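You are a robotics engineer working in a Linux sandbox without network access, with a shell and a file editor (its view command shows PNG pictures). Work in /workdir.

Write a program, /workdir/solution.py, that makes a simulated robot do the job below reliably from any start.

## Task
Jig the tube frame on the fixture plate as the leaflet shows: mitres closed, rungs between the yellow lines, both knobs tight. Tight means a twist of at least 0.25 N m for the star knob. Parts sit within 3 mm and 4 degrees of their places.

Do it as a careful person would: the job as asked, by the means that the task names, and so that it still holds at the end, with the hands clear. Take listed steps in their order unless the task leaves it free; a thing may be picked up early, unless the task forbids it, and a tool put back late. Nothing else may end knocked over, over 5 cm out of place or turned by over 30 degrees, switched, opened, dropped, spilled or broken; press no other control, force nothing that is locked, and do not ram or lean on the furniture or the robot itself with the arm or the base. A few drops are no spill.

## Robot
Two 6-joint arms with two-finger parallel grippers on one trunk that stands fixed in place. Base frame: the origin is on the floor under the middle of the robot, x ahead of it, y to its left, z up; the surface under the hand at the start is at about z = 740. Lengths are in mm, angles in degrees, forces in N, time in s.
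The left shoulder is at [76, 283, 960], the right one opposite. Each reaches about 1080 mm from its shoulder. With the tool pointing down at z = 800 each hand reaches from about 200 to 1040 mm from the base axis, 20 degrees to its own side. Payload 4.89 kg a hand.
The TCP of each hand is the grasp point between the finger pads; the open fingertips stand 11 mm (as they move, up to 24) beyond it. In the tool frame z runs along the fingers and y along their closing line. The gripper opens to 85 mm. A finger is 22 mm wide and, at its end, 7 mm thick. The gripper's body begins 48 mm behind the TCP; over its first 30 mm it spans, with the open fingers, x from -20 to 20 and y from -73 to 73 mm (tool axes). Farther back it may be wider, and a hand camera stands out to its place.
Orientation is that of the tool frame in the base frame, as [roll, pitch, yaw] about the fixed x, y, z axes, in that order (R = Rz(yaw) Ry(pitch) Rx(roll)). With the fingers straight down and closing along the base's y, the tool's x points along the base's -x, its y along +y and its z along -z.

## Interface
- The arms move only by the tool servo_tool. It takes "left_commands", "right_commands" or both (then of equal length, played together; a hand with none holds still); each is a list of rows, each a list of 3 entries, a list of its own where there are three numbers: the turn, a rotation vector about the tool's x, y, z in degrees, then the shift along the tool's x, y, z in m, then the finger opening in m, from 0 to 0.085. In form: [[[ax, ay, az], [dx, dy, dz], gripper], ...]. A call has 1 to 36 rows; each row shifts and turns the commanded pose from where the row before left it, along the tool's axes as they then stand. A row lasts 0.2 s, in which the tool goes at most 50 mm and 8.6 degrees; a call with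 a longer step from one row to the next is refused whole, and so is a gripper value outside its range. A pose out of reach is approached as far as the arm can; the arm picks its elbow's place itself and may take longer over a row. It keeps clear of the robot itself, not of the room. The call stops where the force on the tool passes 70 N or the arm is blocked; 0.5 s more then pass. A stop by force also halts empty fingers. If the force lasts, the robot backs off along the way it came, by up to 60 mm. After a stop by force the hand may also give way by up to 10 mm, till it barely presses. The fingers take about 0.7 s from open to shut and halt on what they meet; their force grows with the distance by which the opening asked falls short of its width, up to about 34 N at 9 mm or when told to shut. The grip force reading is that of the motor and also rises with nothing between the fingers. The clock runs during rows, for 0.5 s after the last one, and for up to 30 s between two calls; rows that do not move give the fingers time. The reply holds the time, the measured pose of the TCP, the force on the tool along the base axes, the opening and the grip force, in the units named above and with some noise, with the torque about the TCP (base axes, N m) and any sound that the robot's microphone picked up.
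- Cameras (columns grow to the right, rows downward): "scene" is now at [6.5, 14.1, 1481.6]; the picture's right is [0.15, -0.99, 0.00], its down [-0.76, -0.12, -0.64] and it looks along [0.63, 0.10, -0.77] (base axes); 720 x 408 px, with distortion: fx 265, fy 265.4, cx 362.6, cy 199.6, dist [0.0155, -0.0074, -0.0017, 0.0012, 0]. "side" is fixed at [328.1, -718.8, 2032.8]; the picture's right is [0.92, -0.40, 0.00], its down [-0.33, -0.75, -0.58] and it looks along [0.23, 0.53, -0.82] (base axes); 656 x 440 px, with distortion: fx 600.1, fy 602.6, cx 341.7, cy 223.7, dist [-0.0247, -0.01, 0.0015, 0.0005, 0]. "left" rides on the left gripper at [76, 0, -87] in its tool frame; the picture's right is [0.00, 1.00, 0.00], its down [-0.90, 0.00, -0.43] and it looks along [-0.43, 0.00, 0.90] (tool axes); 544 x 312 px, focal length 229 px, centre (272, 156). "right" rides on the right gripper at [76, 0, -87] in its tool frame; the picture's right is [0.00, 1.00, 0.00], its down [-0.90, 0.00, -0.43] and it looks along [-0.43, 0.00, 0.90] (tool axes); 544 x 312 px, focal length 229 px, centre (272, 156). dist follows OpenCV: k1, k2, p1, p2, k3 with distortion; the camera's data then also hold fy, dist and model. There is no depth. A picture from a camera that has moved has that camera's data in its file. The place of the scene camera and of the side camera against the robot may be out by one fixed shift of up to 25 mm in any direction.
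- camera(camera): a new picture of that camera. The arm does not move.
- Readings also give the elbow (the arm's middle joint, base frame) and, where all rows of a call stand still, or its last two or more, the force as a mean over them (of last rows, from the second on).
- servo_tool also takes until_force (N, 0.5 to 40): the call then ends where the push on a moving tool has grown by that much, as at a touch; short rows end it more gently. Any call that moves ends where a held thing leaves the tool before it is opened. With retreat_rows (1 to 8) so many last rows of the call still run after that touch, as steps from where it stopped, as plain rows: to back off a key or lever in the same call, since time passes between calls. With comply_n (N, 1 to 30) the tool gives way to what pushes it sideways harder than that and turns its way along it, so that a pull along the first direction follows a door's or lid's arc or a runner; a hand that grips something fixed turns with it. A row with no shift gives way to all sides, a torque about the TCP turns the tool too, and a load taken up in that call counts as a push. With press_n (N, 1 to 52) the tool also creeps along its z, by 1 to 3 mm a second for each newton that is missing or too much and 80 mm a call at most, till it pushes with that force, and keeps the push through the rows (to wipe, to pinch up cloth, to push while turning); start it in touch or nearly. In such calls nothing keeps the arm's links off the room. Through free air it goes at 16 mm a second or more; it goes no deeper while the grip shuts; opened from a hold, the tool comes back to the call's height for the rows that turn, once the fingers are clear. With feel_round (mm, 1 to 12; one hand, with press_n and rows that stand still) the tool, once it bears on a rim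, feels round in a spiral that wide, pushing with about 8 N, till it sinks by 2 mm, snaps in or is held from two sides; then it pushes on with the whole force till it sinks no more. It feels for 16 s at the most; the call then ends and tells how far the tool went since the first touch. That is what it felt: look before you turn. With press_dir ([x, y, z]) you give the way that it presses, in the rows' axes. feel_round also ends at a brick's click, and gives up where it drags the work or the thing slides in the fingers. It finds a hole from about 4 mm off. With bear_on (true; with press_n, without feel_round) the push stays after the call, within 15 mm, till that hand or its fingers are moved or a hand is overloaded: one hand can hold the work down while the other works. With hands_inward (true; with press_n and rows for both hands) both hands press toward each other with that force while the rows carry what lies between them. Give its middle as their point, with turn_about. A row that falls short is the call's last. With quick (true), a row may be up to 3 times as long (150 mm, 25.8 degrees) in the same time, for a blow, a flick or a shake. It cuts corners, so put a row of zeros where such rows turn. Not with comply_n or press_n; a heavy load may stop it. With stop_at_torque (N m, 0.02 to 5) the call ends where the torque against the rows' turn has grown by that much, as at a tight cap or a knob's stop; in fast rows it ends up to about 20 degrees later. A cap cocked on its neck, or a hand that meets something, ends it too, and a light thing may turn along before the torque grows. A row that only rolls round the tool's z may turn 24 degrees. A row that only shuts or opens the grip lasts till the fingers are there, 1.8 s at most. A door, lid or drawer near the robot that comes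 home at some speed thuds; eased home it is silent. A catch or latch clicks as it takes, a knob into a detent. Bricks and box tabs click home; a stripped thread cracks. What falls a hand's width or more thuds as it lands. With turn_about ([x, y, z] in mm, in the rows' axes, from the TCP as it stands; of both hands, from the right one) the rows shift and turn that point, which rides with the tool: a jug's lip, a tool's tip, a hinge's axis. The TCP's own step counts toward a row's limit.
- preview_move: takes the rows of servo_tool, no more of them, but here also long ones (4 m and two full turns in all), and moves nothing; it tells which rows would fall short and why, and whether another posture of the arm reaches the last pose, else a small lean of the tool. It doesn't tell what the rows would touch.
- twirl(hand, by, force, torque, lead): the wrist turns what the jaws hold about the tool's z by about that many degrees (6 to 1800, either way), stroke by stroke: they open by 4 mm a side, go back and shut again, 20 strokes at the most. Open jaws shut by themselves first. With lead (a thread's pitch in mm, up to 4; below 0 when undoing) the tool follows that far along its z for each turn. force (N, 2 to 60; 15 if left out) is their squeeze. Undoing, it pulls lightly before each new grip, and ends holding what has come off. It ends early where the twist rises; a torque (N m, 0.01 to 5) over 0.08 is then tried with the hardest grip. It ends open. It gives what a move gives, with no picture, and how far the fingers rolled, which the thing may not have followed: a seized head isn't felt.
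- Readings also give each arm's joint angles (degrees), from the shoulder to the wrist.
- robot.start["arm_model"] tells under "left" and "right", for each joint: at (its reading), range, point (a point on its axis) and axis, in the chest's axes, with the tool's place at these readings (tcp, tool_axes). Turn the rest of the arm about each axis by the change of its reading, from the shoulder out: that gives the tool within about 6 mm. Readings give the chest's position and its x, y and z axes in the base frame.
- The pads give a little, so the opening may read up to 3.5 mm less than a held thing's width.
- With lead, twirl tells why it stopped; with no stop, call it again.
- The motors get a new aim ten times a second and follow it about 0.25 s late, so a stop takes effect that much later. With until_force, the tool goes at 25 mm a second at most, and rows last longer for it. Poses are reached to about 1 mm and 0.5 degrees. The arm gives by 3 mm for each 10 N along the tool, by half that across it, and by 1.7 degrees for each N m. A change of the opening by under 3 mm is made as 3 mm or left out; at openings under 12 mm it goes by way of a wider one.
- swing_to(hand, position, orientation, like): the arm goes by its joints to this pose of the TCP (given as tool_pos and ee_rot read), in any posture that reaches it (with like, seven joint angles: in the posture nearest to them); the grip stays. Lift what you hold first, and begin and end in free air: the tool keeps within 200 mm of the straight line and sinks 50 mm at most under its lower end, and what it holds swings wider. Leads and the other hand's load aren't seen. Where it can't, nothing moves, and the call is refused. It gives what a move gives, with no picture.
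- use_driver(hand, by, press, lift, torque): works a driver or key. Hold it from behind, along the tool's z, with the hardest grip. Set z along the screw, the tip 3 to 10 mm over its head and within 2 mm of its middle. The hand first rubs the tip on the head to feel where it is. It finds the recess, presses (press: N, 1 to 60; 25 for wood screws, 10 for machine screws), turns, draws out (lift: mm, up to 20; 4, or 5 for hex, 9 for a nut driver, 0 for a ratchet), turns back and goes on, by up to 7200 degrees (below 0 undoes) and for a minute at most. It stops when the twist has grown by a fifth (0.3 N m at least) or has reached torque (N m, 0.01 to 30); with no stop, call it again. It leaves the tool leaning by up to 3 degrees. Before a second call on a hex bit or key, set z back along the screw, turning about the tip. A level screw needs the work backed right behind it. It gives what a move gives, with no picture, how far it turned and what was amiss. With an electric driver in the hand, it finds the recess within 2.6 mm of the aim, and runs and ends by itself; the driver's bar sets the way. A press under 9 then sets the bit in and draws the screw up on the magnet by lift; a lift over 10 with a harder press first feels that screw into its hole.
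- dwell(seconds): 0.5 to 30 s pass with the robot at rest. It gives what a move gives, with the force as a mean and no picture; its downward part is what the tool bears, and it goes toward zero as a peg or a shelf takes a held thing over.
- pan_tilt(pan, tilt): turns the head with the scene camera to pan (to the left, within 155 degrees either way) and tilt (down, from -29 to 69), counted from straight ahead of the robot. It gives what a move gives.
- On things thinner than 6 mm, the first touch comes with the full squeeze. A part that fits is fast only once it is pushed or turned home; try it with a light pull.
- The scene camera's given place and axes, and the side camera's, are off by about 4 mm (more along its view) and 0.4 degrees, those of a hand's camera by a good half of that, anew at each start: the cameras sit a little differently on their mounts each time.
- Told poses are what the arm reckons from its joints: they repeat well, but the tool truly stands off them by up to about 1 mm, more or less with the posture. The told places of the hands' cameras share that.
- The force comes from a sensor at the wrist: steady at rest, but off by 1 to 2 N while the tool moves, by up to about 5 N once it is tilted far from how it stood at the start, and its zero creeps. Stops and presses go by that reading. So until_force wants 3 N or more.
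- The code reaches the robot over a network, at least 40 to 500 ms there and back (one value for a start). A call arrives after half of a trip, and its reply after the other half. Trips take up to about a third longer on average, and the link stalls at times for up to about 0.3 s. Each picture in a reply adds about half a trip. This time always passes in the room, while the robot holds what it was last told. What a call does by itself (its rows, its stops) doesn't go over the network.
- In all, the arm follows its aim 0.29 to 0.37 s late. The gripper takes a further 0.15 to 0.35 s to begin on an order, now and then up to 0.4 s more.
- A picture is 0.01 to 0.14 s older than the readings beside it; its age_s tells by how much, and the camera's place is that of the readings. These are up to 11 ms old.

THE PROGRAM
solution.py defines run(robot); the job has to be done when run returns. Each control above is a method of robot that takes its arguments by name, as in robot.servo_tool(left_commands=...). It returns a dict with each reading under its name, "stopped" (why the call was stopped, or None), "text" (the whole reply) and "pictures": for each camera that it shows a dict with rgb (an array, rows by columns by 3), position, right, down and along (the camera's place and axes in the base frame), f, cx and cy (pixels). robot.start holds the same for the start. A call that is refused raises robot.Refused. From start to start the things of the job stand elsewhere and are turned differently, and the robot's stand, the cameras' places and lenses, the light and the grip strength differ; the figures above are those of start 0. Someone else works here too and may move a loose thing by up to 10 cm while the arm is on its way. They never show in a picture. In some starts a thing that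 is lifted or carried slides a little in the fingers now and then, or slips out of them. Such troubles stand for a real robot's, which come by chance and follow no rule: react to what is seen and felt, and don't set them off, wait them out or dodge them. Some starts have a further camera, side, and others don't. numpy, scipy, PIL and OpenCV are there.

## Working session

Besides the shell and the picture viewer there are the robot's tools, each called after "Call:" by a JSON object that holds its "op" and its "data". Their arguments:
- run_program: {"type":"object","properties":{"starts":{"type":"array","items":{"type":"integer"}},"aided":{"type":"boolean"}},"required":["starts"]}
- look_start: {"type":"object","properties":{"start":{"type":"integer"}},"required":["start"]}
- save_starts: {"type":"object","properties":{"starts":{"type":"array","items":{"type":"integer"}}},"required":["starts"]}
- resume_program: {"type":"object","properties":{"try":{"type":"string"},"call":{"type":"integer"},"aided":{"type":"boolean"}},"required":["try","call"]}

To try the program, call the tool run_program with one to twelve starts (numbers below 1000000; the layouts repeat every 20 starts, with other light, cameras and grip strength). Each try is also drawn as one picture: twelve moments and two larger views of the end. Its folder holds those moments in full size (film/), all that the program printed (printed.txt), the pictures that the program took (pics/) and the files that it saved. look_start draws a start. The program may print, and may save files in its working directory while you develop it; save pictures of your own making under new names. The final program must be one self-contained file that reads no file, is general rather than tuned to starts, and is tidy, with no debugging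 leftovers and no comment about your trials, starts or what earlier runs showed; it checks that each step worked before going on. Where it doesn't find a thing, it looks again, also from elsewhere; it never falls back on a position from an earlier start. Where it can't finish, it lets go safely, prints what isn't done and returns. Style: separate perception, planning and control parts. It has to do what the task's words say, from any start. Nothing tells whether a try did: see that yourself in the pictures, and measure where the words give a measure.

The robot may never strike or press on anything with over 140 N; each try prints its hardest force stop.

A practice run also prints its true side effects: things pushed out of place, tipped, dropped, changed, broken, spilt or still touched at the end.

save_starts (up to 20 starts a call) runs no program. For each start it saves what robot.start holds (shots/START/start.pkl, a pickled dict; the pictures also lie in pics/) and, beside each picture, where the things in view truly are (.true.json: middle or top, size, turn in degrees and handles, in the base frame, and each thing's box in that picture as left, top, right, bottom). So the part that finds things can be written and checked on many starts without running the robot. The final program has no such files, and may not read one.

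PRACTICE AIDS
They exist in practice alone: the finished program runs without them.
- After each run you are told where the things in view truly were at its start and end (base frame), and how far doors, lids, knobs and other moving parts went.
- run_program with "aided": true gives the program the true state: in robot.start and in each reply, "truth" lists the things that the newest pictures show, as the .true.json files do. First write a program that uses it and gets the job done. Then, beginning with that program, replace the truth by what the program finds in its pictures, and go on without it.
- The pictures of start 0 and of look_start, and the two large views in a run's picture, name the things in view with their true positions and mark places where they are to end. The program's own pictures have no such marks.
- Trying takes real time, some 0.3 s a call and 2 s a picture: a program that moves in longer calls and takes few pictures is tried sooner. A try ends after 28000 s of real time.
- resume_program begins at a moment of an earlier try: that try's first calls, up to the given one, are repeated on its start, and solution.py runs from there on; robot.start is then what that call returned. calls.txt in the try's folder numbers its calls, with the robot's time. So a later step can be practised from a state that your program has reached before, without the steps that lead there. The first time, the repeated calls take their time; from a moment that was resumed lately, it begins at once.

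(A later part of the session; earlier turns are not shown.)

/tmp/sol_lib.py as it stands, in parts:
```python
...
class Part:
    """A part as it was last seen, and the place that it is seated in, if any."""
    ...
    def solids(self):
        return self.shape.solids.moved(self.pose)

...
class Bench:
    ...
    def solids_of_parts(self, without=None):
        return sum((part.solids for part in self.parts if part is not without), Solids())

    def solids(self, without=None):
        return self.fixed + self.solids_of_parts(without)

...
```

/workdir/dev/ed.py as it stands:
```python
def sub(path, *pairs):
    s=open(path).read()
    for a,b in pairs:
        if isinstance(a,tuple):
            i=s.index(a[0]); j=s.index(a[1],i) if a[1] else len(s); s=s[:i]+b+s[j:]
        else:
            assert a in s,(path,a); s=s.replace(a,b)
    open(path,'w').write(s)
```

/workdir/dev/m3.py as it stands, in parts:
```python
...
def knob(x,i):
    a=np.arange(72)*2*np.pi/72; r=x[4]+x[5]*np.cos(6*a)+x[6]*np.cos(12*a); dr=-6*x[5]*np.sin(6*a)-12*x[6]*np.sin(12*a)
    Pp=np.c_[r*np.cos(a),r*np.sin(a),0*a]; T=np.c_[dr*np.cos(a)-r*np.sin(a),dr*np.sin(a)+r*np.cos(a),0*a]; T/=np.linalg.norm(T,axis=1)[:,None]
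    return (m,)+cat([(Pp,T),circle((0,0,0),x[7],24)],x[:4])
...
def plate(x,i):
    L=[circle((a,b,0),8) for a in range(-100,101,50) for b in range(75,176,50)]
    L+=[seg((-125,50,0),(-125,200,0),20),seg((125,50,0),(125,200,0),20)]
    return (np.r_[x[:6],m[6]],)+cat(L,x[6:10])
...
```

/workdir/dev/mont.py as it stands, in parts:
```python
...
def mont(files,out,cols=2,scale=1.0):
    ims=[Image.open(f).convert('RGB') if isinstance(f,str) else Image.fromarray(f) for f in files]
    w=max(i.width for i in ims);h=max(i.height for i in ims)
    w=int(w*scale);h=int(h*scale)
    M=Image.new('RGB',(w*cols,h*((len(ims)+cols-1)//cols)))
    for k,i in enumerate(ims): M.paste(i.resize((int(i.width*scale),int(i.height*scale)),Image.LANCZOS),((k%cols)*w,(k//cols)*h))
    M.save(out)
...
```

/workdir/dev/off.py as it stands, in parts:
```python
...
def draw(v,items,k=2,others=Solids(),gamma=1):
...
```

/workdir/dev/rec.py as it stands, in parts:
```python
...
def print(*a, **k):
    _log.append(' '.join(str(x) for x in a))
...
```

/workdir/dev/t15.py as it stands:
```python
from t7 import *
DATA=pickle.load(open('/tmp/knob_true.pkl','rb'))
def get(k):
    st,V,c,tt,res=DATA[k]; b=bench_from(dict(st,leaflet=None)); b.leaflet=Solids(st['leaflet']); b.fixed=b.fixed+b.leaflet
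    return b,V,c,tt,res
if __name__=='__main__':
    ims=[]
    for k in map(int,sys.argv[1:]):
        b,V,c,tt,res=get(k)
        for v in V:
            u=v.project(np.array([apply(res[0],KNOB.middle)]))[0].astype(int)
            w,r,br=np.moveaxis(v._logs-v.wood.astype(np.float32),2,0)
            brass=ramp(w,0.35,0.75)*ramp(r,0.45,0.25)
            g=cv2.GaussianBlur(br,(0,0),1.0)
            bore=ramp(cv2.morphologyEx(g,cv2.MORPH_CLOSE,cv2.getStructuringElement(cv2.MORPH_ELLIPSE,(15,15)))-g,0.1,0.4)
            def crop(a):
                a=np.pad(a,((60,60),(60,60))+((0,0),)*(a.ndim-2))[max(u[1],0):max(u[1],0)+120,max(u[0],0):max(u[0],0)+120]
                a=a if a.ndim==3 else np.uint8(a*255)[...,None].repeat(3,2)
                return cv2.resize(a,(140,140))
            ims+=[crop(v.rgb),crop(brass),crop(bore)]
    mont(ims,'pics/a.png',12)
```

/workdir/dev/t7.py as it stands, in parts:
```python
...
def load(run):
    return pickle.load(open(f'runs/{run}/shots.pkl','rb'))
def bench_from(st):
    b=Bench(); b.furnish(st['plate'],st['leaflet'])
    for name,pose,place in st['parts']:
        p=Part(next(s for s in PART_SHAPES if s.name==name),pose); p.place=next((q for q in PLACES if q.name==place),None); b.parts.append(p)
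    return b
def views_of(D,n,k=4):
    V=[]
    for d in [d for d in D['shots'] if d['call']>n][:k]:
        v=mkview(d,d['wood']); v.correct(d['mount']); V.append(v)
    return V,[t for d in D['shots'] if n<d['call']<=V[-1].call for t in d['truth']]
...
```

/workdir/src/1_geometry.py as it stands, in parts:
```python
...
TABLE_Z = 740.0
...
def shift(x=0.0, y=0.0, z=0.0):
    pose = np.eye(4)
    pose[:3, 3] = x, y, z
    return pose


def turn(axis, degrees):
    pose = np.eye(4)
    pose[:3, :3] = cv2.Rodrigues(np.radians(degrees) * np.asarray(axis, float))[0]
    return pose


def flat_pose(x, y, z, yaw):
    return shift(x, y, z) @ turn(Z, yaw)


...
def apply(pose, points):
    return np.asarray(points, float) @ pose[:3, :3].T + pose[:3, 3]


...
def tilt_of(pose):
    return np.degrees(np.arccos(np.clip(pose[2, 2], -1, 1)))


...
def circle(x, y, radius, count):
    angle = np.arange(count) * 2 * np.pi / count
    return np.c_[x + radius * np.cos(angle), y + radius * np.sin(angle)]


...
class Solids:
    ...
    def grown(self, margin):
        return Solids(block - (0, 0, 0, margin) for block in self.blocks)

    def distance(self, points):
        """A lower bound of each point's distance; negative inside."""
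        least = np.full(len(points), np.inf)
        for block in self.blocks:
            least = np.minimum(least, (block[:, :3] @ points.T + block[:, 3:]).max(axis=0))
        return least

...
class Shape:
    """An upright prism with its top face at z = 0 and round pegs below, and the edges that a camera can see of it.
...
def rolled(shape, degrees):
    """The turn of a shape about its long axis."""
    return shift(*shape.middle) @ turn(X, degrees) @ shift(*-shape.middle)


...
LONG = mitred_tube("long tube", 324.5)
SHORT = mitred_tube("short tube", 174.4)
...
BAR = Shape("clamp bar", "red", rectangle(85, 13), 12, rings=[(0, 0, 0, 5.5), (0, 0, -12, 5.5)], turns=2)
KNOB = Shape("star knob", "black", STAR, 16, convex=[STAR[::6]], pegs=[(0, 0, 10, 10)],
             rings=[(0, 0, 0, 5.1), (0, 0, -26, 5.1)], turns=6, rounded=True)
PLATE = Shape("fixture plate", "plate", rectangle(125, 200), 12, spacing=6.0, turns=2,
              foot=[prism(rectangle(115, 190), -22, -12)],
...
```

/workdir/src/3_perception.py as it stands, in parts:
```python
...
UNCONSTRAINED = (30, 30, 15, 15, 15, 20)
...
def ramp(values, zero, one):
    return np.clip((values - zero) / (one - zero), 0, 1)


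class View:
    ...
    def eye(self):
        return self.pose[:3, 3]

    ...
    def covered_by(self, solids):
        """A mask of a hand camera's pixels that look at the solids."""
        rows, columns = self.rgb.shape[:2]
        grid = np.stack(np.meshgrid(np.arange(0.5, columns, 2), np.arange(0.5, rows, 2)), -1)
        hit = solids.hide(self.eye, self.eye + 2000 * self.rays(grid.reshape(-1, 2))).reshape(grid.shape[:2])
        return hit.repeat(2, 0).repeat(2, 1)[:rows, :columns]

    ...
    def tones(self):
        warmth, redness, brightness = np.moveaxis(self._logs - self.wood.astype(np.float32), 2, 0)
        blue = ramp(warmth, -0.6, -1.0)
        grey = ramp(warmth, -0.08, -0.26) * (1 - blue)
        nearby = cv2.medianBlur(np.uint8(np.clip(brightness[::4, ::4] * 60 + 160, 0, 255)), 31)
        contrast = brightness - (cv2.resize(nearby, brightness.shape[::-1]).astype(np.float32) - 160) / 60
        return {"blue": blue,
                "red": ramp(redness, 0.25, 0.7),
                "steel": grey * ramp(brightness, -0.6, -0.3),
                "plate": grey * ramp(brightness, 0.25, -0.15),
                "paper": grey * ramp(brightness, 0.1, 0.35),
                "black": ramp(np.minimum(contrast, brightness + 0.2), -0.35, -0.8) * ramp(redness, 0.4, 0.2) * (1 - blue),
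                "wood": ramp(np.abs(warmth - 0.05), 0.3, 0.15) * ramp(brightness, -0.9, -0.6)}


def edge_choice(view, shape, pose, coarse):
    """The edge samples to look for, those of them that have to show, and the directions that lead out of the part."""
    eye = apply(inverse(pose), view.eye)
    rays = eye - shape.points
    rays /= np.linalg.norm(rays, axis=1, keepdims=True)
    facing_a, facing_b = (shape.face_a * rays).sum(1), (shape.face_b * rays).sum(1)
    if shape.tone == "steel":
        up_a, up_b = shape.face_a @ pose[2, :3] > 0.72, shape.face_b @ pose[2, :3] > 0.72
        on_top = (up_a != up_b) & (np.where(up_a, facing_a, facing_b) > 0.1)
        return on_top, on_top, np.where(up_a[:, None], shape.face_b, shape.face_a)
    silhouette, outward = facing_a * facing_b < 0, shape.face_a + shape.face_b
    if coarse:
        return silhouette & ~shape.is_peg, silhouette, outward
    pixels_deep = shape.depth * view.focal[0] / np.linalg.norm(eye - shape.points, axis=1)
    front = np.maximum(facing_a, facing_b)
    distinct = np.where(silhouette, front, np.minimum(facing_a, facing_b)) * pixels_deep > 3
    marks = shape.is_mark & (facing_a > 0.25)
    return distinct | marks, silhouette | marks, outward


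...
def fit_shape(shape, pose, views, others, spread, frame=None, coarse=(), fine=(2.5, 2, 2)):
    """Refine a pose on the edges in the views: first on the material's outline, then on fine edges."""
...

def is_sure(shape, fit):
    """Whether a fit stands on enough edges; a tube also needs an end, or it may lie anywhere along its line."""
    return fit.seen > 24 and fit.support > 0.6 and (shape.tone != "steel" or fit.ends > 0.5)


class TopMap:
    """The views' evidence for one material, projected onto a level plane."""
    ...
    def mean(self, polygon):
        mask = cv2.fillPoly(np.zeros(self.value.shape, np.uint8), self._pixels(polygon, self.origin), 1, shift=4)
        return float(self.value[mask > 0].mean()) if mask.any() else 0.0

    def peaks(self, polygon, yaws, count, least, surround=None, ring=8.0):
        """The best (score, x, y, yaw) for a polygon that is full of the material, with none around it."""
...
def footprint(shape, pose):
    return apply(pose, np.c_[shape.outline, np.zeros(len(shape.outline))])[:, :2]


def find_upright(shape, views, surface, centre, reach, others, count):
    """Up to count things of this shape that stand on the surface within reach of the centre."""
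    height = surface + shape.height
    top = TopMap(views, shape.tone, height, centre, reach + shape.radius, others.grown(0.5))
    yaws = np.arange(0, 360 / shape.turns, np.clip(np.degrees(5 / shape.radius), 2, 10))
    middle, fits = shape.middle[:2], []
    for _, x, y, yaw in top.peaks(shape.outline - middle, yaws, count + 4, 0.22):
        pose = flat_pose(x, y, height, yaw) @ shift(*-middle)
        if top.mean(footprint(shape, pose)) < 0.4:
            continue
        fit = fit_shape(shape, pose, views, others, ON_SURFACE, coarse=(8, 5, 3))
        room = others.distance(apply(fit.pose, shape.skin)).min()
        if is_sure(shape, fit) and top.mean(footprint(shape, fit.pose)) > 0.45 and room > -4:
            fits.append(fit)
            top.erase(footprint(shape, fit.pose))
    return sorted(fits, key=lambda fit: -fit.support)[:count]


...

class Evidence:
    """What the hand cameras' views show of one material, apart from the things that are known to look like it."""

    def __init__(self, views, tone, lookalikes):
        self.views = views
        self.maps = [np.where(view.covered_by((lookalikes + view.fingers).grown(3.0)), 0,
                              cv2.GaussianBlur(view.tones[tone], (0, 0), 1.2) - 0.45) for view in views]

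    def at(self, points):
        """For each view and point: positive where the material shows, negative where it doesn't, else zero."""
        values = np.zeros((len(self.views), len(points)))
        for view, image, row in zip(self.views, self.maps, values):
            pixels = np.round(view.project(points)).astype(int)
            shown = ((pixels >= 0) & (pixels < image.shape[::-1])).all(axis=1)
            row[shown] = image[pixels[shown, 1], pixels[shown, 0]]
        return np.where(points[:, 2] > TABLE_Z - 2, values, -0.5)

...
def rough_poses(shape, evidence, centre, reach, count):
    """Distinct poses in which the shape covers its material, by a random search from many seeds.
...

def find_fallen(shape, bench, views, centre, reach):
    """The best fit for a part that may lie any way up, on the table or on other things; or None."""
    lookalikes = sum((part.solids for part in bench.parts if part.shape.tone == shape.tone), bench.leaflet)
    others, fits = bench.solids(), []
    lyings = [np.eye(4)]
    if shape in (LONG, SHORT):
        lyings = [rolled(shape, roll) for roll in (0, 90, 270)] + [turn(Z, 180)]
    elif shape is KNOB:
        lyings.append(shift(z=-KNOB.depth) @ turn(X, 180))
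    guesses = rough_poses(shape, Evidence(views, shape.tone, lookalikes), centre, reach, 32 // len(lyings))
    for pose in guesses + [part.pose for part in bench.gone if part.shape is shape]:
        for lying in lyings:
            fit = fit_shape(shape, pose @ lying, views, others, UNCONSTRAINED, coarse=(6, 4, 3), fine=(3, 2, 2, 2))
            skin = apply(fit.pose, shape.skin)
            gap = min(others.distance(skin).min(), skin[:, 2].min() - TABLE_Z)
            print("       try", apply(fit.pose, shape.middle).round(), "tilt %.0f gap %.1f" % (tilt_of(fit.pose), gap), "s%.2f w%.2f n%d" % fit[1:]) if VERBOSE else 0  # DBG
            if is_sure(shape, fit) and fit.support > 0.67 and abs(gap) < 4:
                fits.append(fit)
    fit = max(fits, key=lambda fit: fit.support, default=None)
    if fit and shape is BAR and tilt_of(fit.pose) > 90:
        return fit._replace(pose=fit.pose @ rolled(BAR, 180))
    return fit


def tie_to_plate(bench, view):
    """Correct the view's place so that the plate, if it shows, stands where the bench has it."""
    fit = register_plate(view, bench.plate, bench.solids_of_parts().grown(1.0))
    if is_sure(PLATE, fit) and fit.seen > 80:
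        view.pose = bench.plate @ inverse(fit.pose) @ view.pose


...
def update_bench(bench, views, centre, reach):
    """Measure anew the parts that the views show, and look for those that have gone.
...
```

View /workdir/pics/a.png

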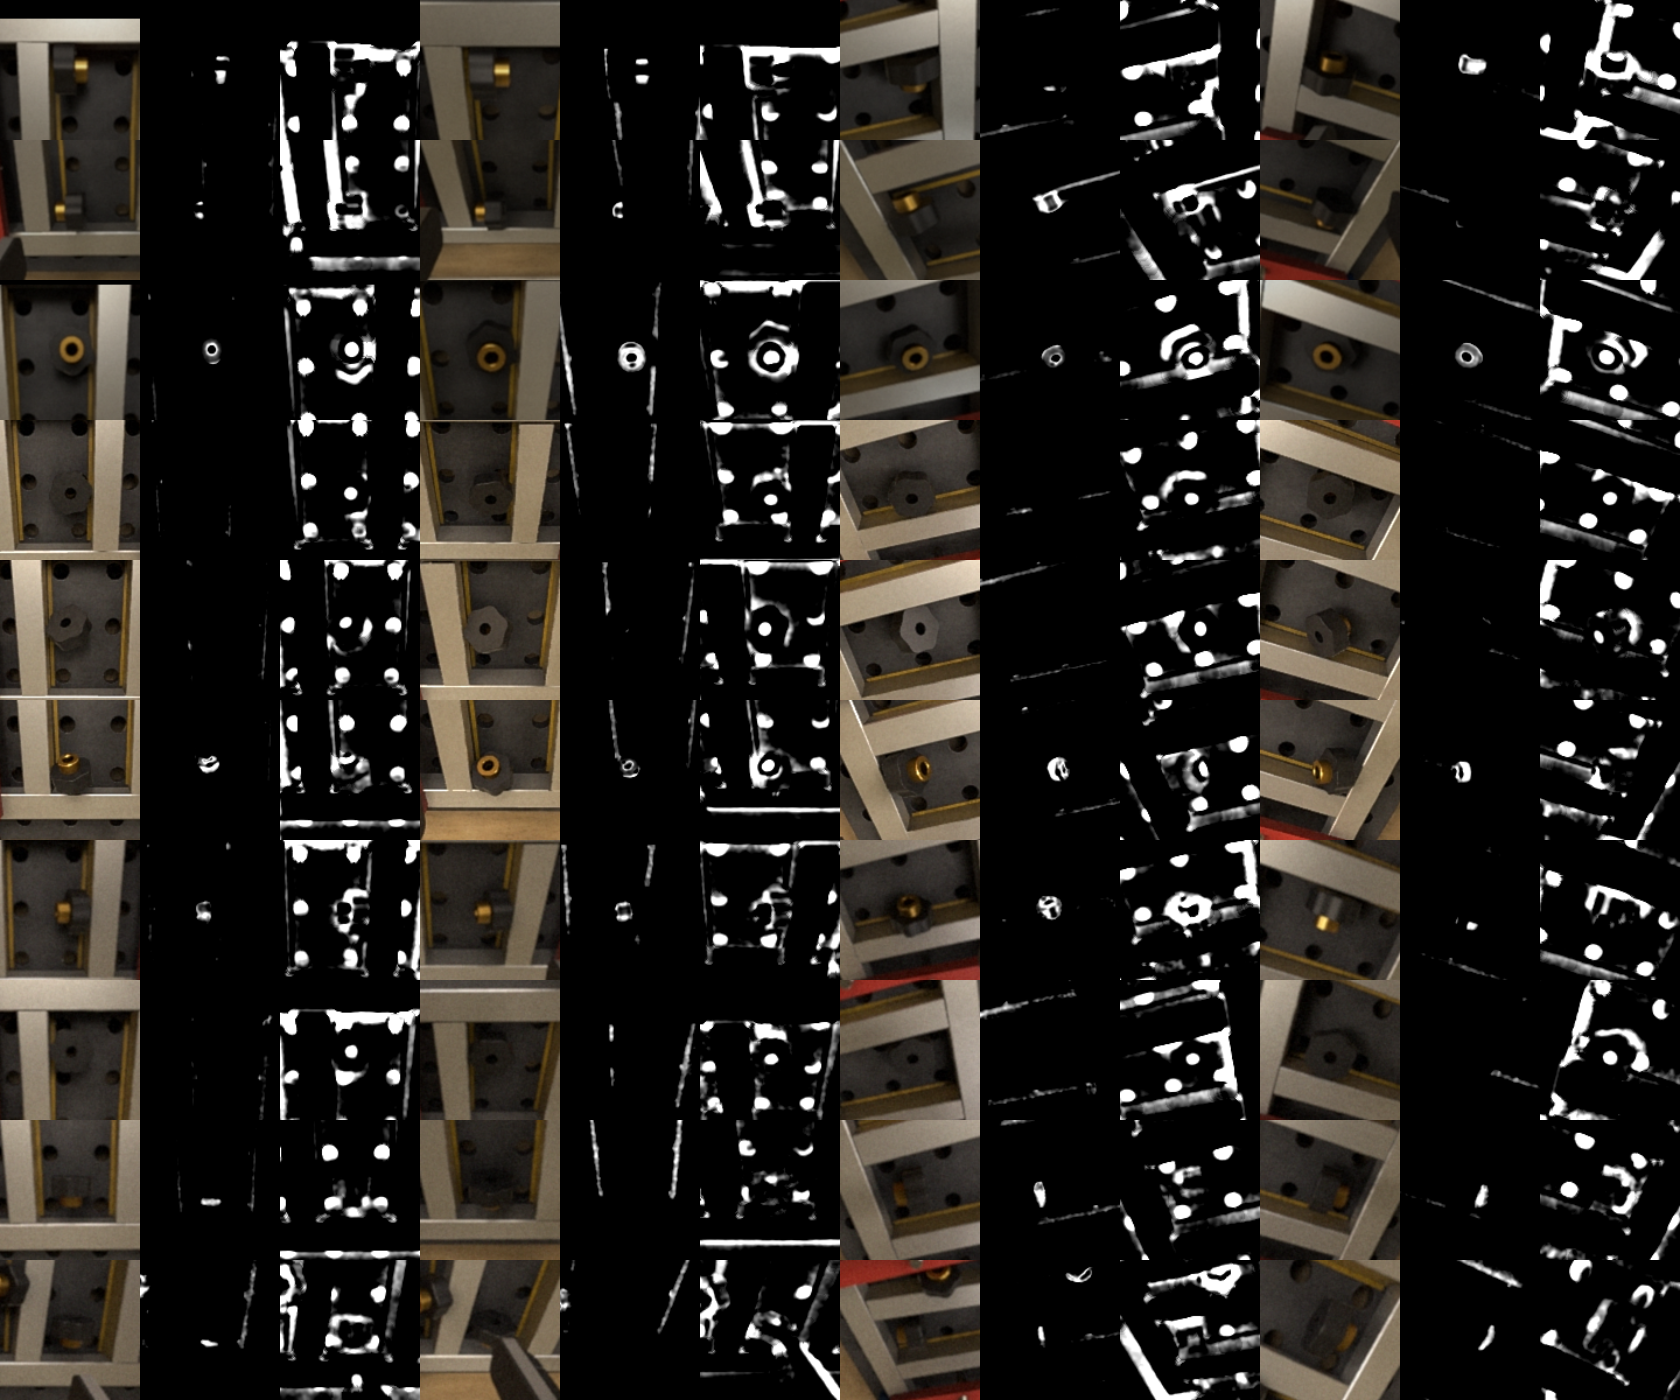

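```bash
cd /workdir && cp -r src src_v2 && python3 - <<'E'
import sys; sys.path.insert(0,'dev')
from ed import sub
sub('src/1_geometry.py',('''PLATE = Shape("fixture plate"''','''HUB = Shape("knob's hub", "brass", circle(0, 0, 10, 12), 10, rounded=True)
PLATE = Shape("fixture plate"'''))
sub('src/3_perception.py',
('''        return {"blue": blue,
                "red": ramp(redness, 0.25, 0.7),
''','''        dark = ramp(np.minimum(contrast, brightness + 0.2), -0.35, -0.8)
        hollow = cv2.morphologyEx(brightness, cv2.MORPH_BLACKHAT, cv2.getStructuringElement(cv2.MORPH_ELLIPSE, (15, 15)))
        return {"blue": blue,
                "red": ramp(redness, 0.25, 0.7),
                "brass": ramp(warmth, 0.15, 0.45) * ramp(redness, 0.45, 0.25),
                "bore": ramp(hollow, 0.1, 0.4),
'''),
(('''                "black": ramp(np.min''','''

def edge_choice'''),'''                "black": dark * ramp(redness, 0.4, 0.2) * (1 - blue)}
'''),
(('''class Evidence:''','''    def at(self'''),'''def blind_spots(view, bench, tone):
    """The pixels that show a known thing which looks like this material; the bare plate is as dark as a knob."""
    alike = sum((part.solids for part in bench.parts if part.shape.tone == tone), bench.leaflet + view.fingers)
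    mask = view.covered_by(alike.grown(3.0))
    if tone == "black":
        mask |= view.covered_by(bench.fixed.grown(3.0)) & ~view.covered_by(bench.solids_of_parts())
    return mask


class Evidence:
    """What the hand cameras' views show of one material, apart from the things that are known to look like it."""

    def __init__(self, views, bench, tone):
        self.views = views
        self.maps = [np.where(blind_spots(view, bench, tone), 0, cv2.GaussianBlur(view.tones[tone], (0, 0), 1.2) - 0.45)
                     for view in views]

'''),
(('''def find_fallen(''','''def tie_to_plate'''),'''def knob_guesses(bench, views, centre, reach):
    """Poses of a knob that stands out from the dark plate by its brass hub or its bore alone."""
    hubs = rough_poses(HUB, Evidence(views, bench, "brass"), centre, reach, 24)
    guesses = [hub @ rolled(HUB, roll) @ shift(z=KNOB.depth) for hub in hubs for roll in (0, 180)]
    height = bench.plate[2, 3] + KNOB.height
    bores = TopMap(views, "bore", height, bench.plate[:3, 3], 200, bench.solids(), cell=1.5)
    for _, x, y, _ in bores.peaks(circle(0, 0, 4.5, 12), [0], 3, 0.3, ring=6):
        guesses += [flat_pose(x, y, height, yaw) for yaw in (0, 30)]
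        guesses += [flat_pose(x, y, height, yaw) @ turn(X, 42) for yaw in range(0, 360, 45)]
    return guesses


def find_fallen(shape, bench, views, centre, reach):
    """The best fit for a part that may lie any way up, on the table or on other things; or None."""
    others, lyings = bench.solids(), [np.eye(4)]
    if shape in (LONG, SHORT):
        lyings = [rolled(shape, roll) for roll in (0, 90, 270)] + [turn(Z, 180)]
    elif shape is KNOB:
        lyings.append(shift(z=-KNOB.depth) @ turn(X, 180))
    guesses = rough_poses(shape, Evidence(views, bench, shape.tone), centre, reach, 32 // len(lyings))
    guesses += [part.pose for part in bench.gone if part.shape is shape]
    fits = [fit_shape(shape, pose @ lying, views, others, UNCONSTRAINED, coarse=(6, 4, 3), fine=(3, 2, 2, 2))
            for pose in guesses for lying in lyings]
    if shape is KNOB:
        fits += [fit_shape(shape, pose, views, others, UNCONSTRAINED, fine=(6, 5, 4, 3, 2, 2))
                 for pose in guesses + knob_guesses(bench, views, centre, reach)]
    global LAST; LAST = fits  # DBG

    def is_lying(fit):
        skin = apply(fit.pose, shape.skin)
        return abs(min(others.distance(skin).min(), skin[:, 2].min() - TABLE_Z)) < 4

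    fits = [fit for fit in fits if is_sure(shape, fit) and fit.seen > 90 and fit.support > 0.67 and is_lying(fit)]
    fit = max(fits, key=lambda fit: fit.support, default=None)
    if fit and shape is BAR and tilt_of(fit.pose) > 90:
        return fit._replace(pose=fit.pose @ rolled(BAR, 180))
    return fit


'''))
E
grep -n '"wood"' src/*.py; cat > dev/t16.py <<'E'
from t15 import *
ks=[int(a) for a in sys.argv[1:]] or sorted(DATA)
for k in ks:
    b,V,c,tt,res=get(k); t=time.time()
    f=find_fallen(KNOB,b,V,c,220); F=S.LAST; others=b.solids()
    def near(g): return [i for i,p in enumerate(res) if np.linalg.norm(apply(g.pose-p,KNOB.middle))<4 and g.pose[:3,2]@p[:3,2]>0.97]
    def gap(g): skin=apply(g.pose,KNOB.skin); return min(others.distance(skin).min(),skin[:,2].min()-740)
    false=max([g for g in F if not near(g) and g.seen>90 and abs(gap(g))<4],key=lambda g:g.support,default=None)
    print(k,'OK' if f and near(f) else 'FALSE' if f else 'none',len(F),[('t%d'%tilt_of(p),[(j,round(g.support,2)) for j,g in enumerate(F) if i in near(g)][:7]) for i,p in enumerate(res)],'false',false and ('%.2f n%d'%(false.support,false.seen)),'%.0fs'%(time.time()-t),flush=True)
    for v in V:
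        for a in ('colour','paleness','_logs','tones'): v.__dict__.pop(a,None)
E
(python3 dev/t16.py 0 1 2 3 4 5 6 7 8 9 10 > /tmp/a.txt &  sleep 2; python3 dev/t16.py 11 12 13 14 15 16 17 18 19 20 > /tmp/b.txt; wait); cat /tmp/a.txt /tmp/b.txt
```

```text
0 OK 126 [('t89', [(48, 0.91), (51, 0.91), (52, 0.9), (56, 0.91), (59, 0.92), (61, 0.9), (62, 0.89)])] false 0.55 n135 11s
1 OK 126 [('t142', [(1, 0.77), (5, 0.77), (10, 0.77), (13, 0.59), (31, 0.7), (37, 0.8), (53, 0.71)])] false 0.50 n213 11s
2 OK 126 [('t43', [(6, 0.93), (10, 0.95), (12, 0.95), (14, 0.93), (28, 0.92), (37, 0.95), (38, 0.95)])] false 0.78 n190 11s
3 none 126 [('t88', [(51, 0.62), (53, 0.63), (54, 0.51), (57, 0.63), (60, 0.66), (63, 0.44), (66, 0.63)])] false 0.46 n151 12s
4 OK 126 [('t87', [(49, 0.59), (51, 0.58), (52, 0.62), (55, 0.48), (56, 0.62), (58, 0.47), (61, 0.5)]), ('t20', [(0, 0.9), (2, 0.87), (4, 0.9), (10, 0.9), (12, 0.92), (14, 0.89), (16, 0.89)])] false 0.81 n212 11s
5 OK 126 [('t90', [(54, 0.34), (58, 0.36), (61, 0.35), (64, 0.49), (66, 0.33), (76, 0.7), (89, 0.7)])] false 0.44 n104 12s
6 OK 126 [('t89', [(72, 0.38), (87, 0.73), (88, 0.66), (90, 0.71)])] false 0.59 n155 11s
7 OK 126 [('t179', [(49, 0.47), (53, 0.38), (57, 0.77), (65, 0.77), (74, 0.8), (76, 0.64), (82, 0.76)])] false 0.47 n192 13s
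8 OK 126 [('t177', [(51, 0.7), (56, 0.73), (58, 0.75), (70, 0.5), (73, 0.73), (83, 0.69), (88, 0.55)]), ('t48', [])] false 0.42 n149 12s
9 OK 126 [('t1', [(96, 0.86), (97, 0.84), (98, 0.86), (99, 0.83), (100, 0.86), (101, 0.45), (102, 0.86)])] false 0.51 n126 13s
10 OK 126 [('t2', [(96, 0.79), (97, 0.81), (98, 0.78), (99, 0.55), (102, 0.77), (103, 0.79), (104, 0.79)]), ('t179', [])] false 0.44 n140 13s
11 OK 126 [('t44', [(96, 0.81), (97, 0.81), (98, 0.81), (103, 0.81), (104, 0.8), (105, 0.8)])] false 0.36 n193 11s
12 OK 126 [('t177', [(13, 0.96), (19, 0.96), (22, 0.96), (26, 0.96), (29, 0.96), (31, 0.96), (43, 0.96)]), ('t44', [])] false 0.52 n173 12s
13 OK 126 [('t114', [(48, 0.76), (54, 0.62), (60, 0.76), (65, 0.76), (67, 0.78), (69, 0.76), (73, 0.71)])] false 0.60 n208 12s
14 OK 126 [('t114', [(48, 0.72), (51, 0.72), (53, 0.69), (55, 0.67), (56, 0.69), (59, 0.58), (60, 0.7)]), ('t1', [(0, 0.95), (2, 0.94), (4, 0.94), (6, 0.94), (8, 0.94), (10, 0.94), (12, 0.95)])] false 0.66 n221 12s
15 OK 124 [('t98', [(49, 0.68), (51, 0.66), (52, 0.67), (55, 0.66), (56, 0.66), (58, 0.66), (61, 0.67)])] false 0.46 n200 12s
16 none 126 [('t97', [])] false None 11s
17 none 126 [('t1', [(96, 0.5), (97, 0.57), (99, 0.56), (100, 0.58), (101, 0.54), (102, 0.58), (103, 0.59)])] false 0.43 n187 11s
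18 OK 126 [('t90', [(48, 0.52), (51, 0.4), (53, 0.55), (55, 0.71), (56, 0.55), (59, 0.54), (61, 0.51)]), ('t3', [(96, 0.64), (97, 0.7), (100, 0.64), (101, 0.66), (102, 0.64), (103, 0.66), (104, 0.66)])] false 0.43 n197 12s
19 OK 126 [('t90', [(49, 0.79), (50, 0.78), (52, 0.7), (54, 0.79), (57, 0.75), (59, 0.79), (61, 0.79)])] false 0.52 n151 12s
20 OK 126 [('t91', []), ('t121', [(53, 0.69), (55, 0.47), (74, 0.69), (80, 0.46)])] false 0.52 n146 14s
```

```bash
cd /workdir && python3 - <<'E'
import sys; sys.path.insert(0,'dev')
from ed import sub
sub('src/3_perception.py',
(('''def knob_guesses(''','''    hubs = rough'''),'''def knob_guesses(bench, views, centre, reach):
    """Poses for a fallen knob. On the dark plate it may stand out by its brass hub or its bore alone."""
    stars = rough_poses(KNOB, Evidence(views, bench, "black"), centre, reach, 20)
'''),
('''    guesses = [hub @ rolled(HUB, roll) @ shift(z=KNOB.depth) for hub in hubs for roll in (0, 180)]
''','''    guesses = stars + [star @ shift(z=-KNOB.depth) @ turn(X, 180) for star in stars]
    guesses += [hub @ rolled(HUB, roll) @ shift(z=KNOB.depth) for hub in hubs for roll in (0, 180)]
'''),
(('''    others, lyings = bench.solids(), [np.eye(4)]''','''    global LAST'''),'''    others, guesses = bench.solids(), [part.pose for part in bench.gone if part.shape is shape]
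    if shape is KNOB:
        guesses += knob_guesses(bench, views, centre, reach)
        coarse, fine, least = (), (6, 5, 4, 3, 2, 2), 0.55
    else:
        mitred = shape in (LONG, SHORT)
        lyings = [rolled(shape, roll) for roll in (0, 90, 270)] + [turn(Z, 180)] if mitred else [np.eye(4)]
        guesses += rough_poses(shape, Evidence(views, bench, shape.tone), centre, reach, 32 // len(lyings))
        guesses = [pose @ lying for pose in guesses for lying in lyings]
        coarse, fine, least = (6, 4, 3), (3, 2, 2, 2), 0.67
    fits = [fit_shape(shape, pose, views, others, UNCONSTRAINED, coarse=coarse, fine=fine) for pose in guesses]
'''),
('''    fits = [fit for fit in fits if is_sure(shape, fit) and fit.seen > 90 and fit.support > 0.67 and is_lying(fit)]
''','''    fits = [fit for fit in fits if is_sure(shape, fit, least) and fit.seen > 90 and is_lying(fit)]
'''),
('''def is_sure(shape, fit):''','''def is_sure(shape, fit, least=0.6):'''),
('''fit.seen > 24 and fit.support > 0.6 and''','''fit.seen > 24 and fit.support > least and'''))
sub('dev/t16.py',('''    f=find_fallen(KNOB''','''    if len(res)==2:
        first=min(range(2),key=lambda i:-np.linalg.norm(res[i][:2,3]-c[:2])); b.parts.append(Part(KNOB,res[first])); res=[res[1-first]]
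    f=find_fallen(KNOB'''))
E
(python3 dev/t16.py 0 1 2 3 4 5 6 7 8 9 10 > /tmp/a.txt &  sleep 2; python3 dev/t16.py 11 12 13 14 15 16 17 18 19 20 > /tmp/b.txt; wait); cat /tmp/a.txt /tmp/b.txt
cat > dev/t17.py <<'E'
# false knob fits where no knob is missing
from t7 import *
for run in sys.argv[1:]:
    D=load(run)
    for n,st in list(D['states'].items())[:60]:
        if 'review' not in st or sum(p[0]=='star knob' for p in st['parts'])<2: continue
        b=bench_from(st); V,T=views_of(D,n); c=np.r_[st['review'][1][:2],740]
        import io,contextlib
        with contextlib.redirect_stdout(io.StringIO()): update_bench(b,V,c,220)
        f=find_fallen(KNOB,b,V,c,220); others=b.solids()
        def gap(g): skin=apply(g.pose,KNOB.skin); return min(others.distance(skin).min(),skin[:,2].min()-740)
        g=max([g for g in S.LAST if g.seen>90 and abs(gap(g))<4],key=lambda g:g.support,default=None)
        print(run,n,'FALSE' if f else '',g and (round(g.support,2),g.seen,apply(g.pose,KNOB.middle).round()),flush=True)
E
(python3 dev/t17.py 021_start18  > /tmp/a.txt &  sleep 2; python3 dev/t17.py 021_start19 021_start0 > /tmp/b.txt; wait); cat /tmp/a.txt /tmp/b.txt
```

```text
0 OK 118 [('t89', [(40, 0.91), (43, 0.91), (44, 0.9), (48, 0.91), (51, 0.92), (53, 0.9), (54, 0.89)])] false 0.55 n135 11s
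1 OK 118 [('t142', [(5, 0.8), (20, 0.77), (22, 0.78), (35, 0.77), (37, 0.77), (45, 0.71), (47, 0.78)])] false 0.55 n152 12s
2 OK 118 [('t43', [(5, 0.95), (6, 0.95), (7, 0.93), (14, 0.92), (19, 0.92)])] false 0.78 n192 11s
3 OK 118 [('t88', [(43, 0.62), (45, 0.63), (46, 0.51), (49, 0.63), (52, 0.66), (55, 0.44), (58, 0.63)])] false 0.46 n151 12s
4 OK 118 [('t20', [(0, 0.92), (2, 0.91), (3, 0.91), (4, 0.87), (6, 0.9), (7, 0.88), (8, 0.87)])] false 0.80 n224 12s
5 OK 118 [('t90', [(46, 0.34), (50, 0.36), (53, 0.35), (56, 0.49), (58, 0.33), (68, 0.7), (81, 0.7)])] false 0.44 n224 12s
6 OK 118 [('t89', [(64, 0.38), (79, 0.73), (80, 0.66), (82, 0.71)])] false 0.52 n99 10s
7 OK 118 [('t179', [(41, 0.47), (45, 0.38), (49, 0.77), (57, 0.77), (66, 0.8), (68, 0.64), (74, 0.76)])] false 0.57 n135 12s
8 FALSE 118 [('t48', [])] false 0.75 n133 12s
9 OK 118 [('t1', [(88, 0.86), (89, 0.84), (90, 0.86), (91, 0.83), (92, 0.86), (93, 0.45), (94, 0.86)])] false 0.44 n125 11s
10 none 118 [('t179', [])] false 0.44 n140 10s
11 OK 118 [('t44', [(88, 0.81), (89, 0.81), (90, 0.81), (95, 0.81), (96, 0.8), (97, 0.8)])] false 0.36 n204 12s
12 OK 118 [('t177', [(30, 0.83), (31, 0.96), (34, 0.51), (47, 0.95), (52, 0.95), (57, 0.96), (61, 0.96)])] false 0.52 n173 12s
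13 OK 118 [('t114', [(40, 0.76), (46, 0.62), (52, 0.76), (57, 0.76), (59, 0.78), (61, 0.76), (65, 0.71)])] false 0.63 n213 11s
14 OK 118 [('t1', [(0, 0.94), (1, 0.94), (3, 0.95), (4, 0.51), (5, 0.94), (6, 0.95), (7, 0.95)])] false 0.73 n107 12s
15 OK 116 [('t98', [(41, 0.68), (43, 0.66), (44, 0.67), (47, 0.66), (48, 0.66), (50, 0.66), (53, 0.67)])] false 0.46 n200 11s
16 none 118 [('t97', [])] false None 10s
17 OK 118 [('t1', [(88, 0.5), (89, 0.57), (91, 0.56), (92, 0.58), (93, 0.54), (94, 0.58), (95, 0.59)])] false 0.43 n187 11s
18 FALSE 118 [('t3', [(88, 0.64), (89, 0.7), (92, 0.64), (93, 0.66), (94, 0.64), (95, 0.66), (96, 0.66)])] false 0.77 n128 11s
19 OK 118 [('t90', [(41, 0.79), (42, 0.78), (44, 0.7), (46, 0.79), (49, 0.75), (51, 0.79), (53, 0.79)])] false 0.52 n151 11s
20 OK 118 [('t121', [(9, 0.67), (45, 0.69), (47, 0.47), (66, 0.69), (72, 0.46)])] false 0.52 n149 11s
021_start18 51  None
021_start18 69 FALSE (0.55, 93, array([ 521., -180.,  767.]))
021_start18 102  (0.46, 103, array([ 722., -429.,  759.]))
021_start18 164  (0.3, 94, array([667., -73., 775.]))
021_start18 300  (0.51, 120, array([618., -16., 795.]))
021_start18 318 FALSE (0.59, 127, array([618., -47., 795.]))
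021_start18 404  (0.33, 98, array([628., 117., 783.]))
021_start18 422  (0.33, 141, array([628., -88., 783.]))
021_start18 454  (0.18, 116, array([636., 111., 787.]))
021_start19 52 FALSE (0.63, 105, array([ 928., -151.,  774.]))
021_start19 69  None
021_start19 85  (0.34, 99, array([784., -36., 782.]))
021_start19 214 FALSE (0.55, 125, array([ 666., -146.,  795.]))
021_start19 250  (0.44, 139, array([ 678., -145.,  794.]))
021_start19 307  (0.23, 96, array([856.,  85., 775.]))
021_start19 326  (0.5, 151, array([ 681., -152.,  798.]))
021_start19 359  (0.22, 118, array([616., -50., 778.]))
021_start0 84  (0.1, 119, array([1013., -271.,  835.]))
021_start0 161  (0.42, 128, array([766., -29., 778.]))
021_start0 179  (0.23, 93, array([605., 173., 779.]))
021_start0 266  (0.27, 163, array([632., 160., 787.]))
021_start0 283  (0.23, 116, array([623., 167., 786.]))
021_start0 335  (0.42, 109, array([812., -67., 781.]))
```

```bash
cd /workdir && python3 - <<'E'
import sys; sys.path.insert(0,'dev')
from ed import sub
sub('src/3_perception.py',
(('''    def is_lying(fit):''','''    fit = max(fits, key=lambda fit: fit.support, default=None)
    if fit and shape is BAR'''),'''    fits = [fit for fit in fits if fit.seen > 90 and is_sure(shape, fit, least + 15 / fit.seen)
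            and abs(gap_to(others, shape, fit.pose)) < 4]
'''),
('''    global LAST; LAST = fits  # DBG

''','''    global LAST; LAST = fits  # DBG
'''),
('''(6, 5, 4, 3, 2, 2), 0.55''','''(6, 5, 4, 3, 2, 2), 0.5'''),
('''(3, 2, 2, 2), 0.67''','''(3, 2, 2, 2), 0.64'''),
('''def find_upright(''','''def gap_to(others, shape, pose):
    """A part's distance from the table and the other things; negative where it would reach into them."""
    points = apply(pose, np.vstack([shape.skin, shape.body[0].mean(axis=0)]))
    return min(others.distance(points).min(), points[:, 2].min() - TABLE_Z)


def find_upright('''),
('''        room = others.distance(apply(fit.pose, shape.skin)).min()
        if is_sure(shape, fit) and top.mean(footprint(shape, fit.pose)) > 0.45 and room > -4:''','''        if is_sure(shape, fit) and top.mean(footprint(shape, fit.pose)) > 0.45 and gap_to(others, shape, fit.pose) > -4:'''))
E
cat > /tmp/x.py <<'E'
import sys; sys.path.insert(0,'dev')
from t15 import *
k=int(sys.argv[1]); b,V,c,tt,res=get(k); b.parts.append(Part(KNOB,res[0]))
ev=Evidence(V,b,'black'); stars=rough_poses(KNOB,ev,c,220,20)
print([ (apply(p,KNOB.middle).round().tolist(),round(tilt_of(p))) for p in stars])
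ims=[]
for v,m in zip(V,ev.maps):
    ims+=[draw(v,[(KNOB,res[1])],1), np.uint8(np.clip(m+.5,0,1)*255)[...,None].repeat(3,2)]
mont(ims,'pics/a.png',2)
E
python3 /tmp/x.py 8
```

```text
[([625.0, -82.0, 796.0], 27), ([627.0, -82.0, 794.0], 21), ([626.0, -77.0, 801.0], 71), ([625.0, -77.0, 795.0], 17), ([627.0, -79.0, 795.0], 25), ([624.0, -77.0, 800.0], 52), ([627.0, -79.0, 796.0], 21), ([623.0, -77.0, 797.0], 41), ([625.0, -82.0, 803.0], 130), ([625.0, -85.0, 798.0], 65), ([628.0, -80.0, 795.0], 38), ([622.0, -79.0, 799.0], 32), ([631.0, 71.0, 776.0], 38), ([624.0, -76.0, 800.0], 79), ([627.0, -86.0, 797.0], 78), ([623.0, -76.0, 800.0], 69), ([626.0, -82.0, 800.0], 66), ([622.0, -79.0, 796.0], 37), ([633.0, -84.0, 798.0], 93), ([634.0, 84.0, 779.0], 133)]
```

View /workdir/pics/a.png

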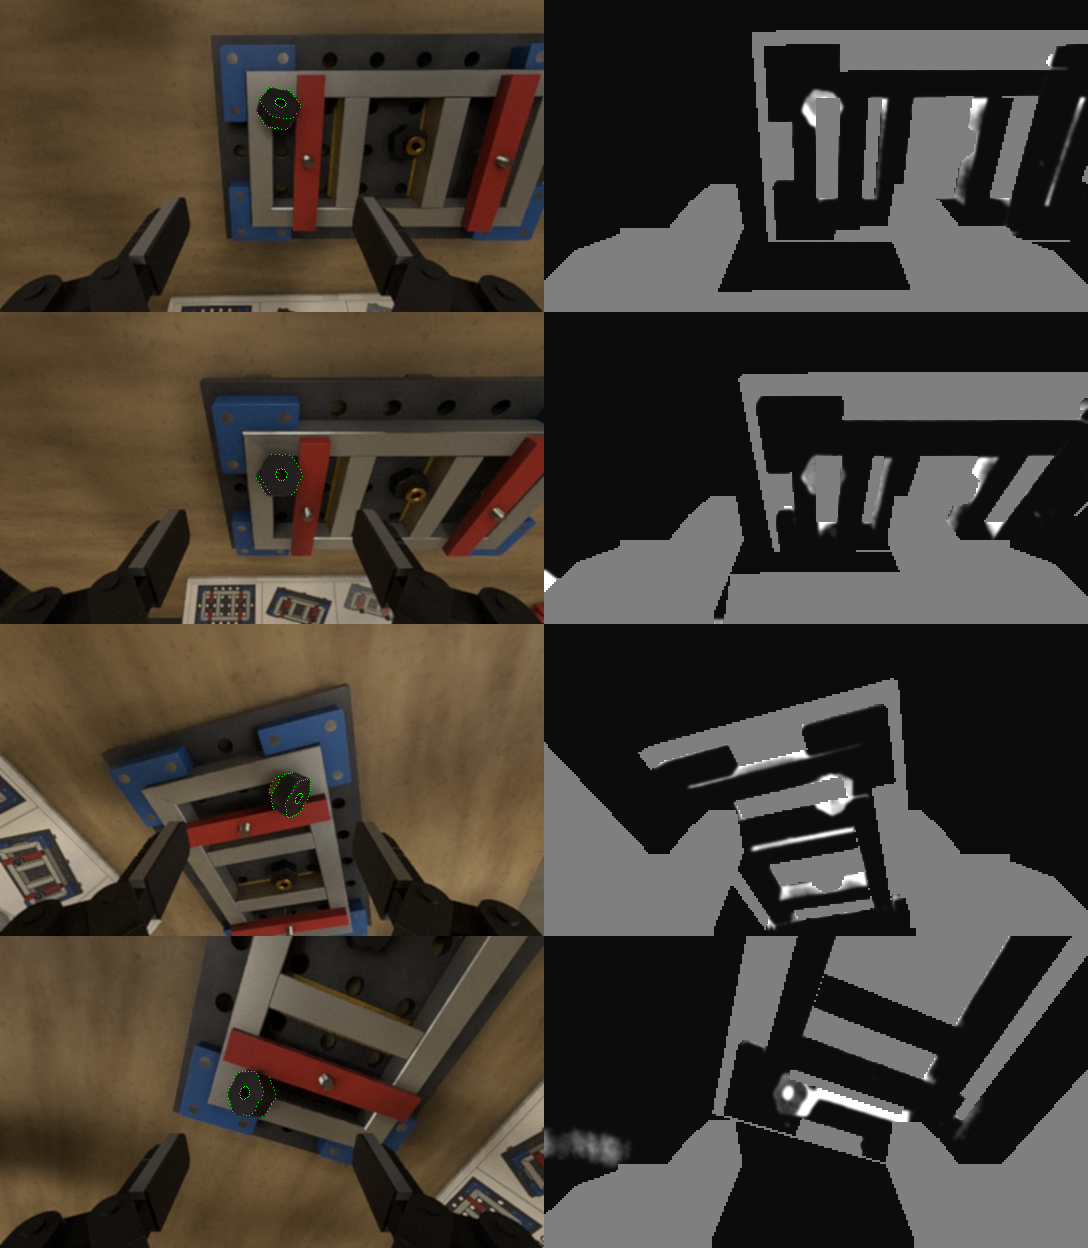

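```bash
cd /workdir && python3 - <<'E'
import sys; sys.path.insert(0,'dev')
from ed import sub
sub('src/3_perception.py',
(('''    stars = rough_poses(KNOB''','''    height = bench.plate'''),'''    guesses = rough_poses(KNOB, Evidence(views, bench, "black"), centre, reach, 12)
    axes = [turn(Z, 137.5 * k) @ turn(X, np.degrees(np.arccos(1 - k / 24))) for k in range(49)]
    guesses += [shift(*apply(star, STAR_MIDDLE)) @ axis @ shift(*-STAR_MIDDLE) for star in guesses[:1] for axis in axes]
    hubs = rough_poses(HUB, Evidence(views, bench, "brass"), centre, reach, 24)
    guesses += [hub @ rolled(HUB, roll) @ shift(z=KNOB.depth) for hub in hubs for roll in (0, 180)]
'''.replace('STAR_MIDDLE','KNOB.middle')))
E
(python3 dev/t16.py 0 1 2 3 4 5 6 7 8 9 10 > /tmp/a.txt &  sleep 2; python3 dev/t16.py 11 12 13 14 15 16 17 18 19 20 > /tmp/b.txt; wait); cat /tmp/a.txt /tmp/b.txt
```

```text
0 OK 139 [('t89', [(61, 0.91), (64, 0.91), (65, 0.9), (69, 0.91), (72, 0.92), (74, 0.9), (75, 0.89)])] false 0.55 n135 11s
1 OK 139 [('t142', [(5, 0.8), (66, 0.71), (68, 0.78), (70, 0.68), (77, 0.77), (80, 0.76), (83, 0.77)])] false 0.50 n213 12s
2 OK 139 [('t43', [(5, 0.95), (6, 0.95), (7, 0.93), (17, 0.95)])] false 0.56 n197 11s
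3 OK 139 [('t88', [(64, 0.62), (66, 0.63), (67, 0.51), (70, 0.63), (73, 0.66), (76, 0.44), (79, 0.63)])] false 0.46 n151 12s
4 OK 139 [('t20', [(0, 0.92), (2, 0.91), (3, 0.91), (4, 0.87), (6, 0.9), (7, 0.88), (8, 0.87)])] false 0.58 n204 12s
5 OK 139 [('t90', [(67, 0.34), (71, 0.36), (74, 0.35), (77, 0.49), (79, 0.33), (89, 0.7), (102, 0.7)])] false 0.44 n104 12s
6 OK 139 [('t89', [(85, 0.38), (100, 0.73), (101, 0.66), (103, 0.71)])] false 0.62 n129 11s
7 OK 139 [('t179', [(62, 0.47), (66, 0.38), (70, 0.77), (78, 0.77), (87, 0.8), (89, 0.64), (95, 0.76)])] false 0.47 n192 11s
8 OK 139 [('t48', [(19, 0.94), (27, 0.95)])] false 0.75 n133 11s
9 OK 139 [('t1', [(109, 0.86), (110, 0.84), (111, 0.86), (112, 0.83), (113, 0.86), (114, 0.45), (115, 0.86)])] false 0.41 n156 11s
10 none 139 [('t179', [])] false 0.44 n140 11s
11 OK 139 [('t44', [(109, 0.81), (110, 0.81), (111, 0.81), (116, 0.81), (117, 0.8), (118, 0.8)])] false 0.43 n119 12s
12 OK 139 [('t177', [(58, 0.81), (68, 0.95), (73, 0.95), (78, 0.96), (82, 0.96), (86, 0.96), (91, 0.96)])] false 0.52 n173 13s
13 OK 139 [('t114', [(61, 0.76), (67, 0.62), (73, 0.76), (78, 0.76), (80, 0.78), (82, 0.76), (86, 0.71)])] false 0.65 n210 12s
14 OK 139 [('t1', [(0, 0.94), (1, 0.94), (3, 0.95), (4, 0.51), (5, 0.94), (6, 0.95), (7, 0.95)])] false 0.73 n107 13s
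15 OK 137 [('t98', [(62, 0.68), (64, 0.66), (65, 0.67), (68, 0.66), (69, 0.66), (71, 0.66), (74, 0.67)])] false 0.46 n200 11s
16 none 139 [('t97', [])] false 0.29 n94 10s
17 OK 139 [('t1', [(109, 0.5), (110, 0.57), (112, 0.56), (113, 0.58), (114, 0.54), (115, 0.58), (116, 0.59)])] false 0.43 n187 11s
18 OK 139 [('t3', [(109, 0.64), (110, 0.7), (113, 0.64), (114, 0.66), (115, 0.64), (116, 0.66), (117, 0.66)])] false 0.77 n128 11s
19 OK 139 [('t90', [(62, 0.79), (63, 0.78), (65, 0.7), (67, 0.79), (70, 0.75), (72, 0.79), (74, 0.79)])] false 0.52 n151 11s
20 OK 139 [('t121', [(9, 0.67), (66, 0.69), (68, 0.47), (87, 0.69), (93, 0.46)])] false 0.52 n149 12s
```

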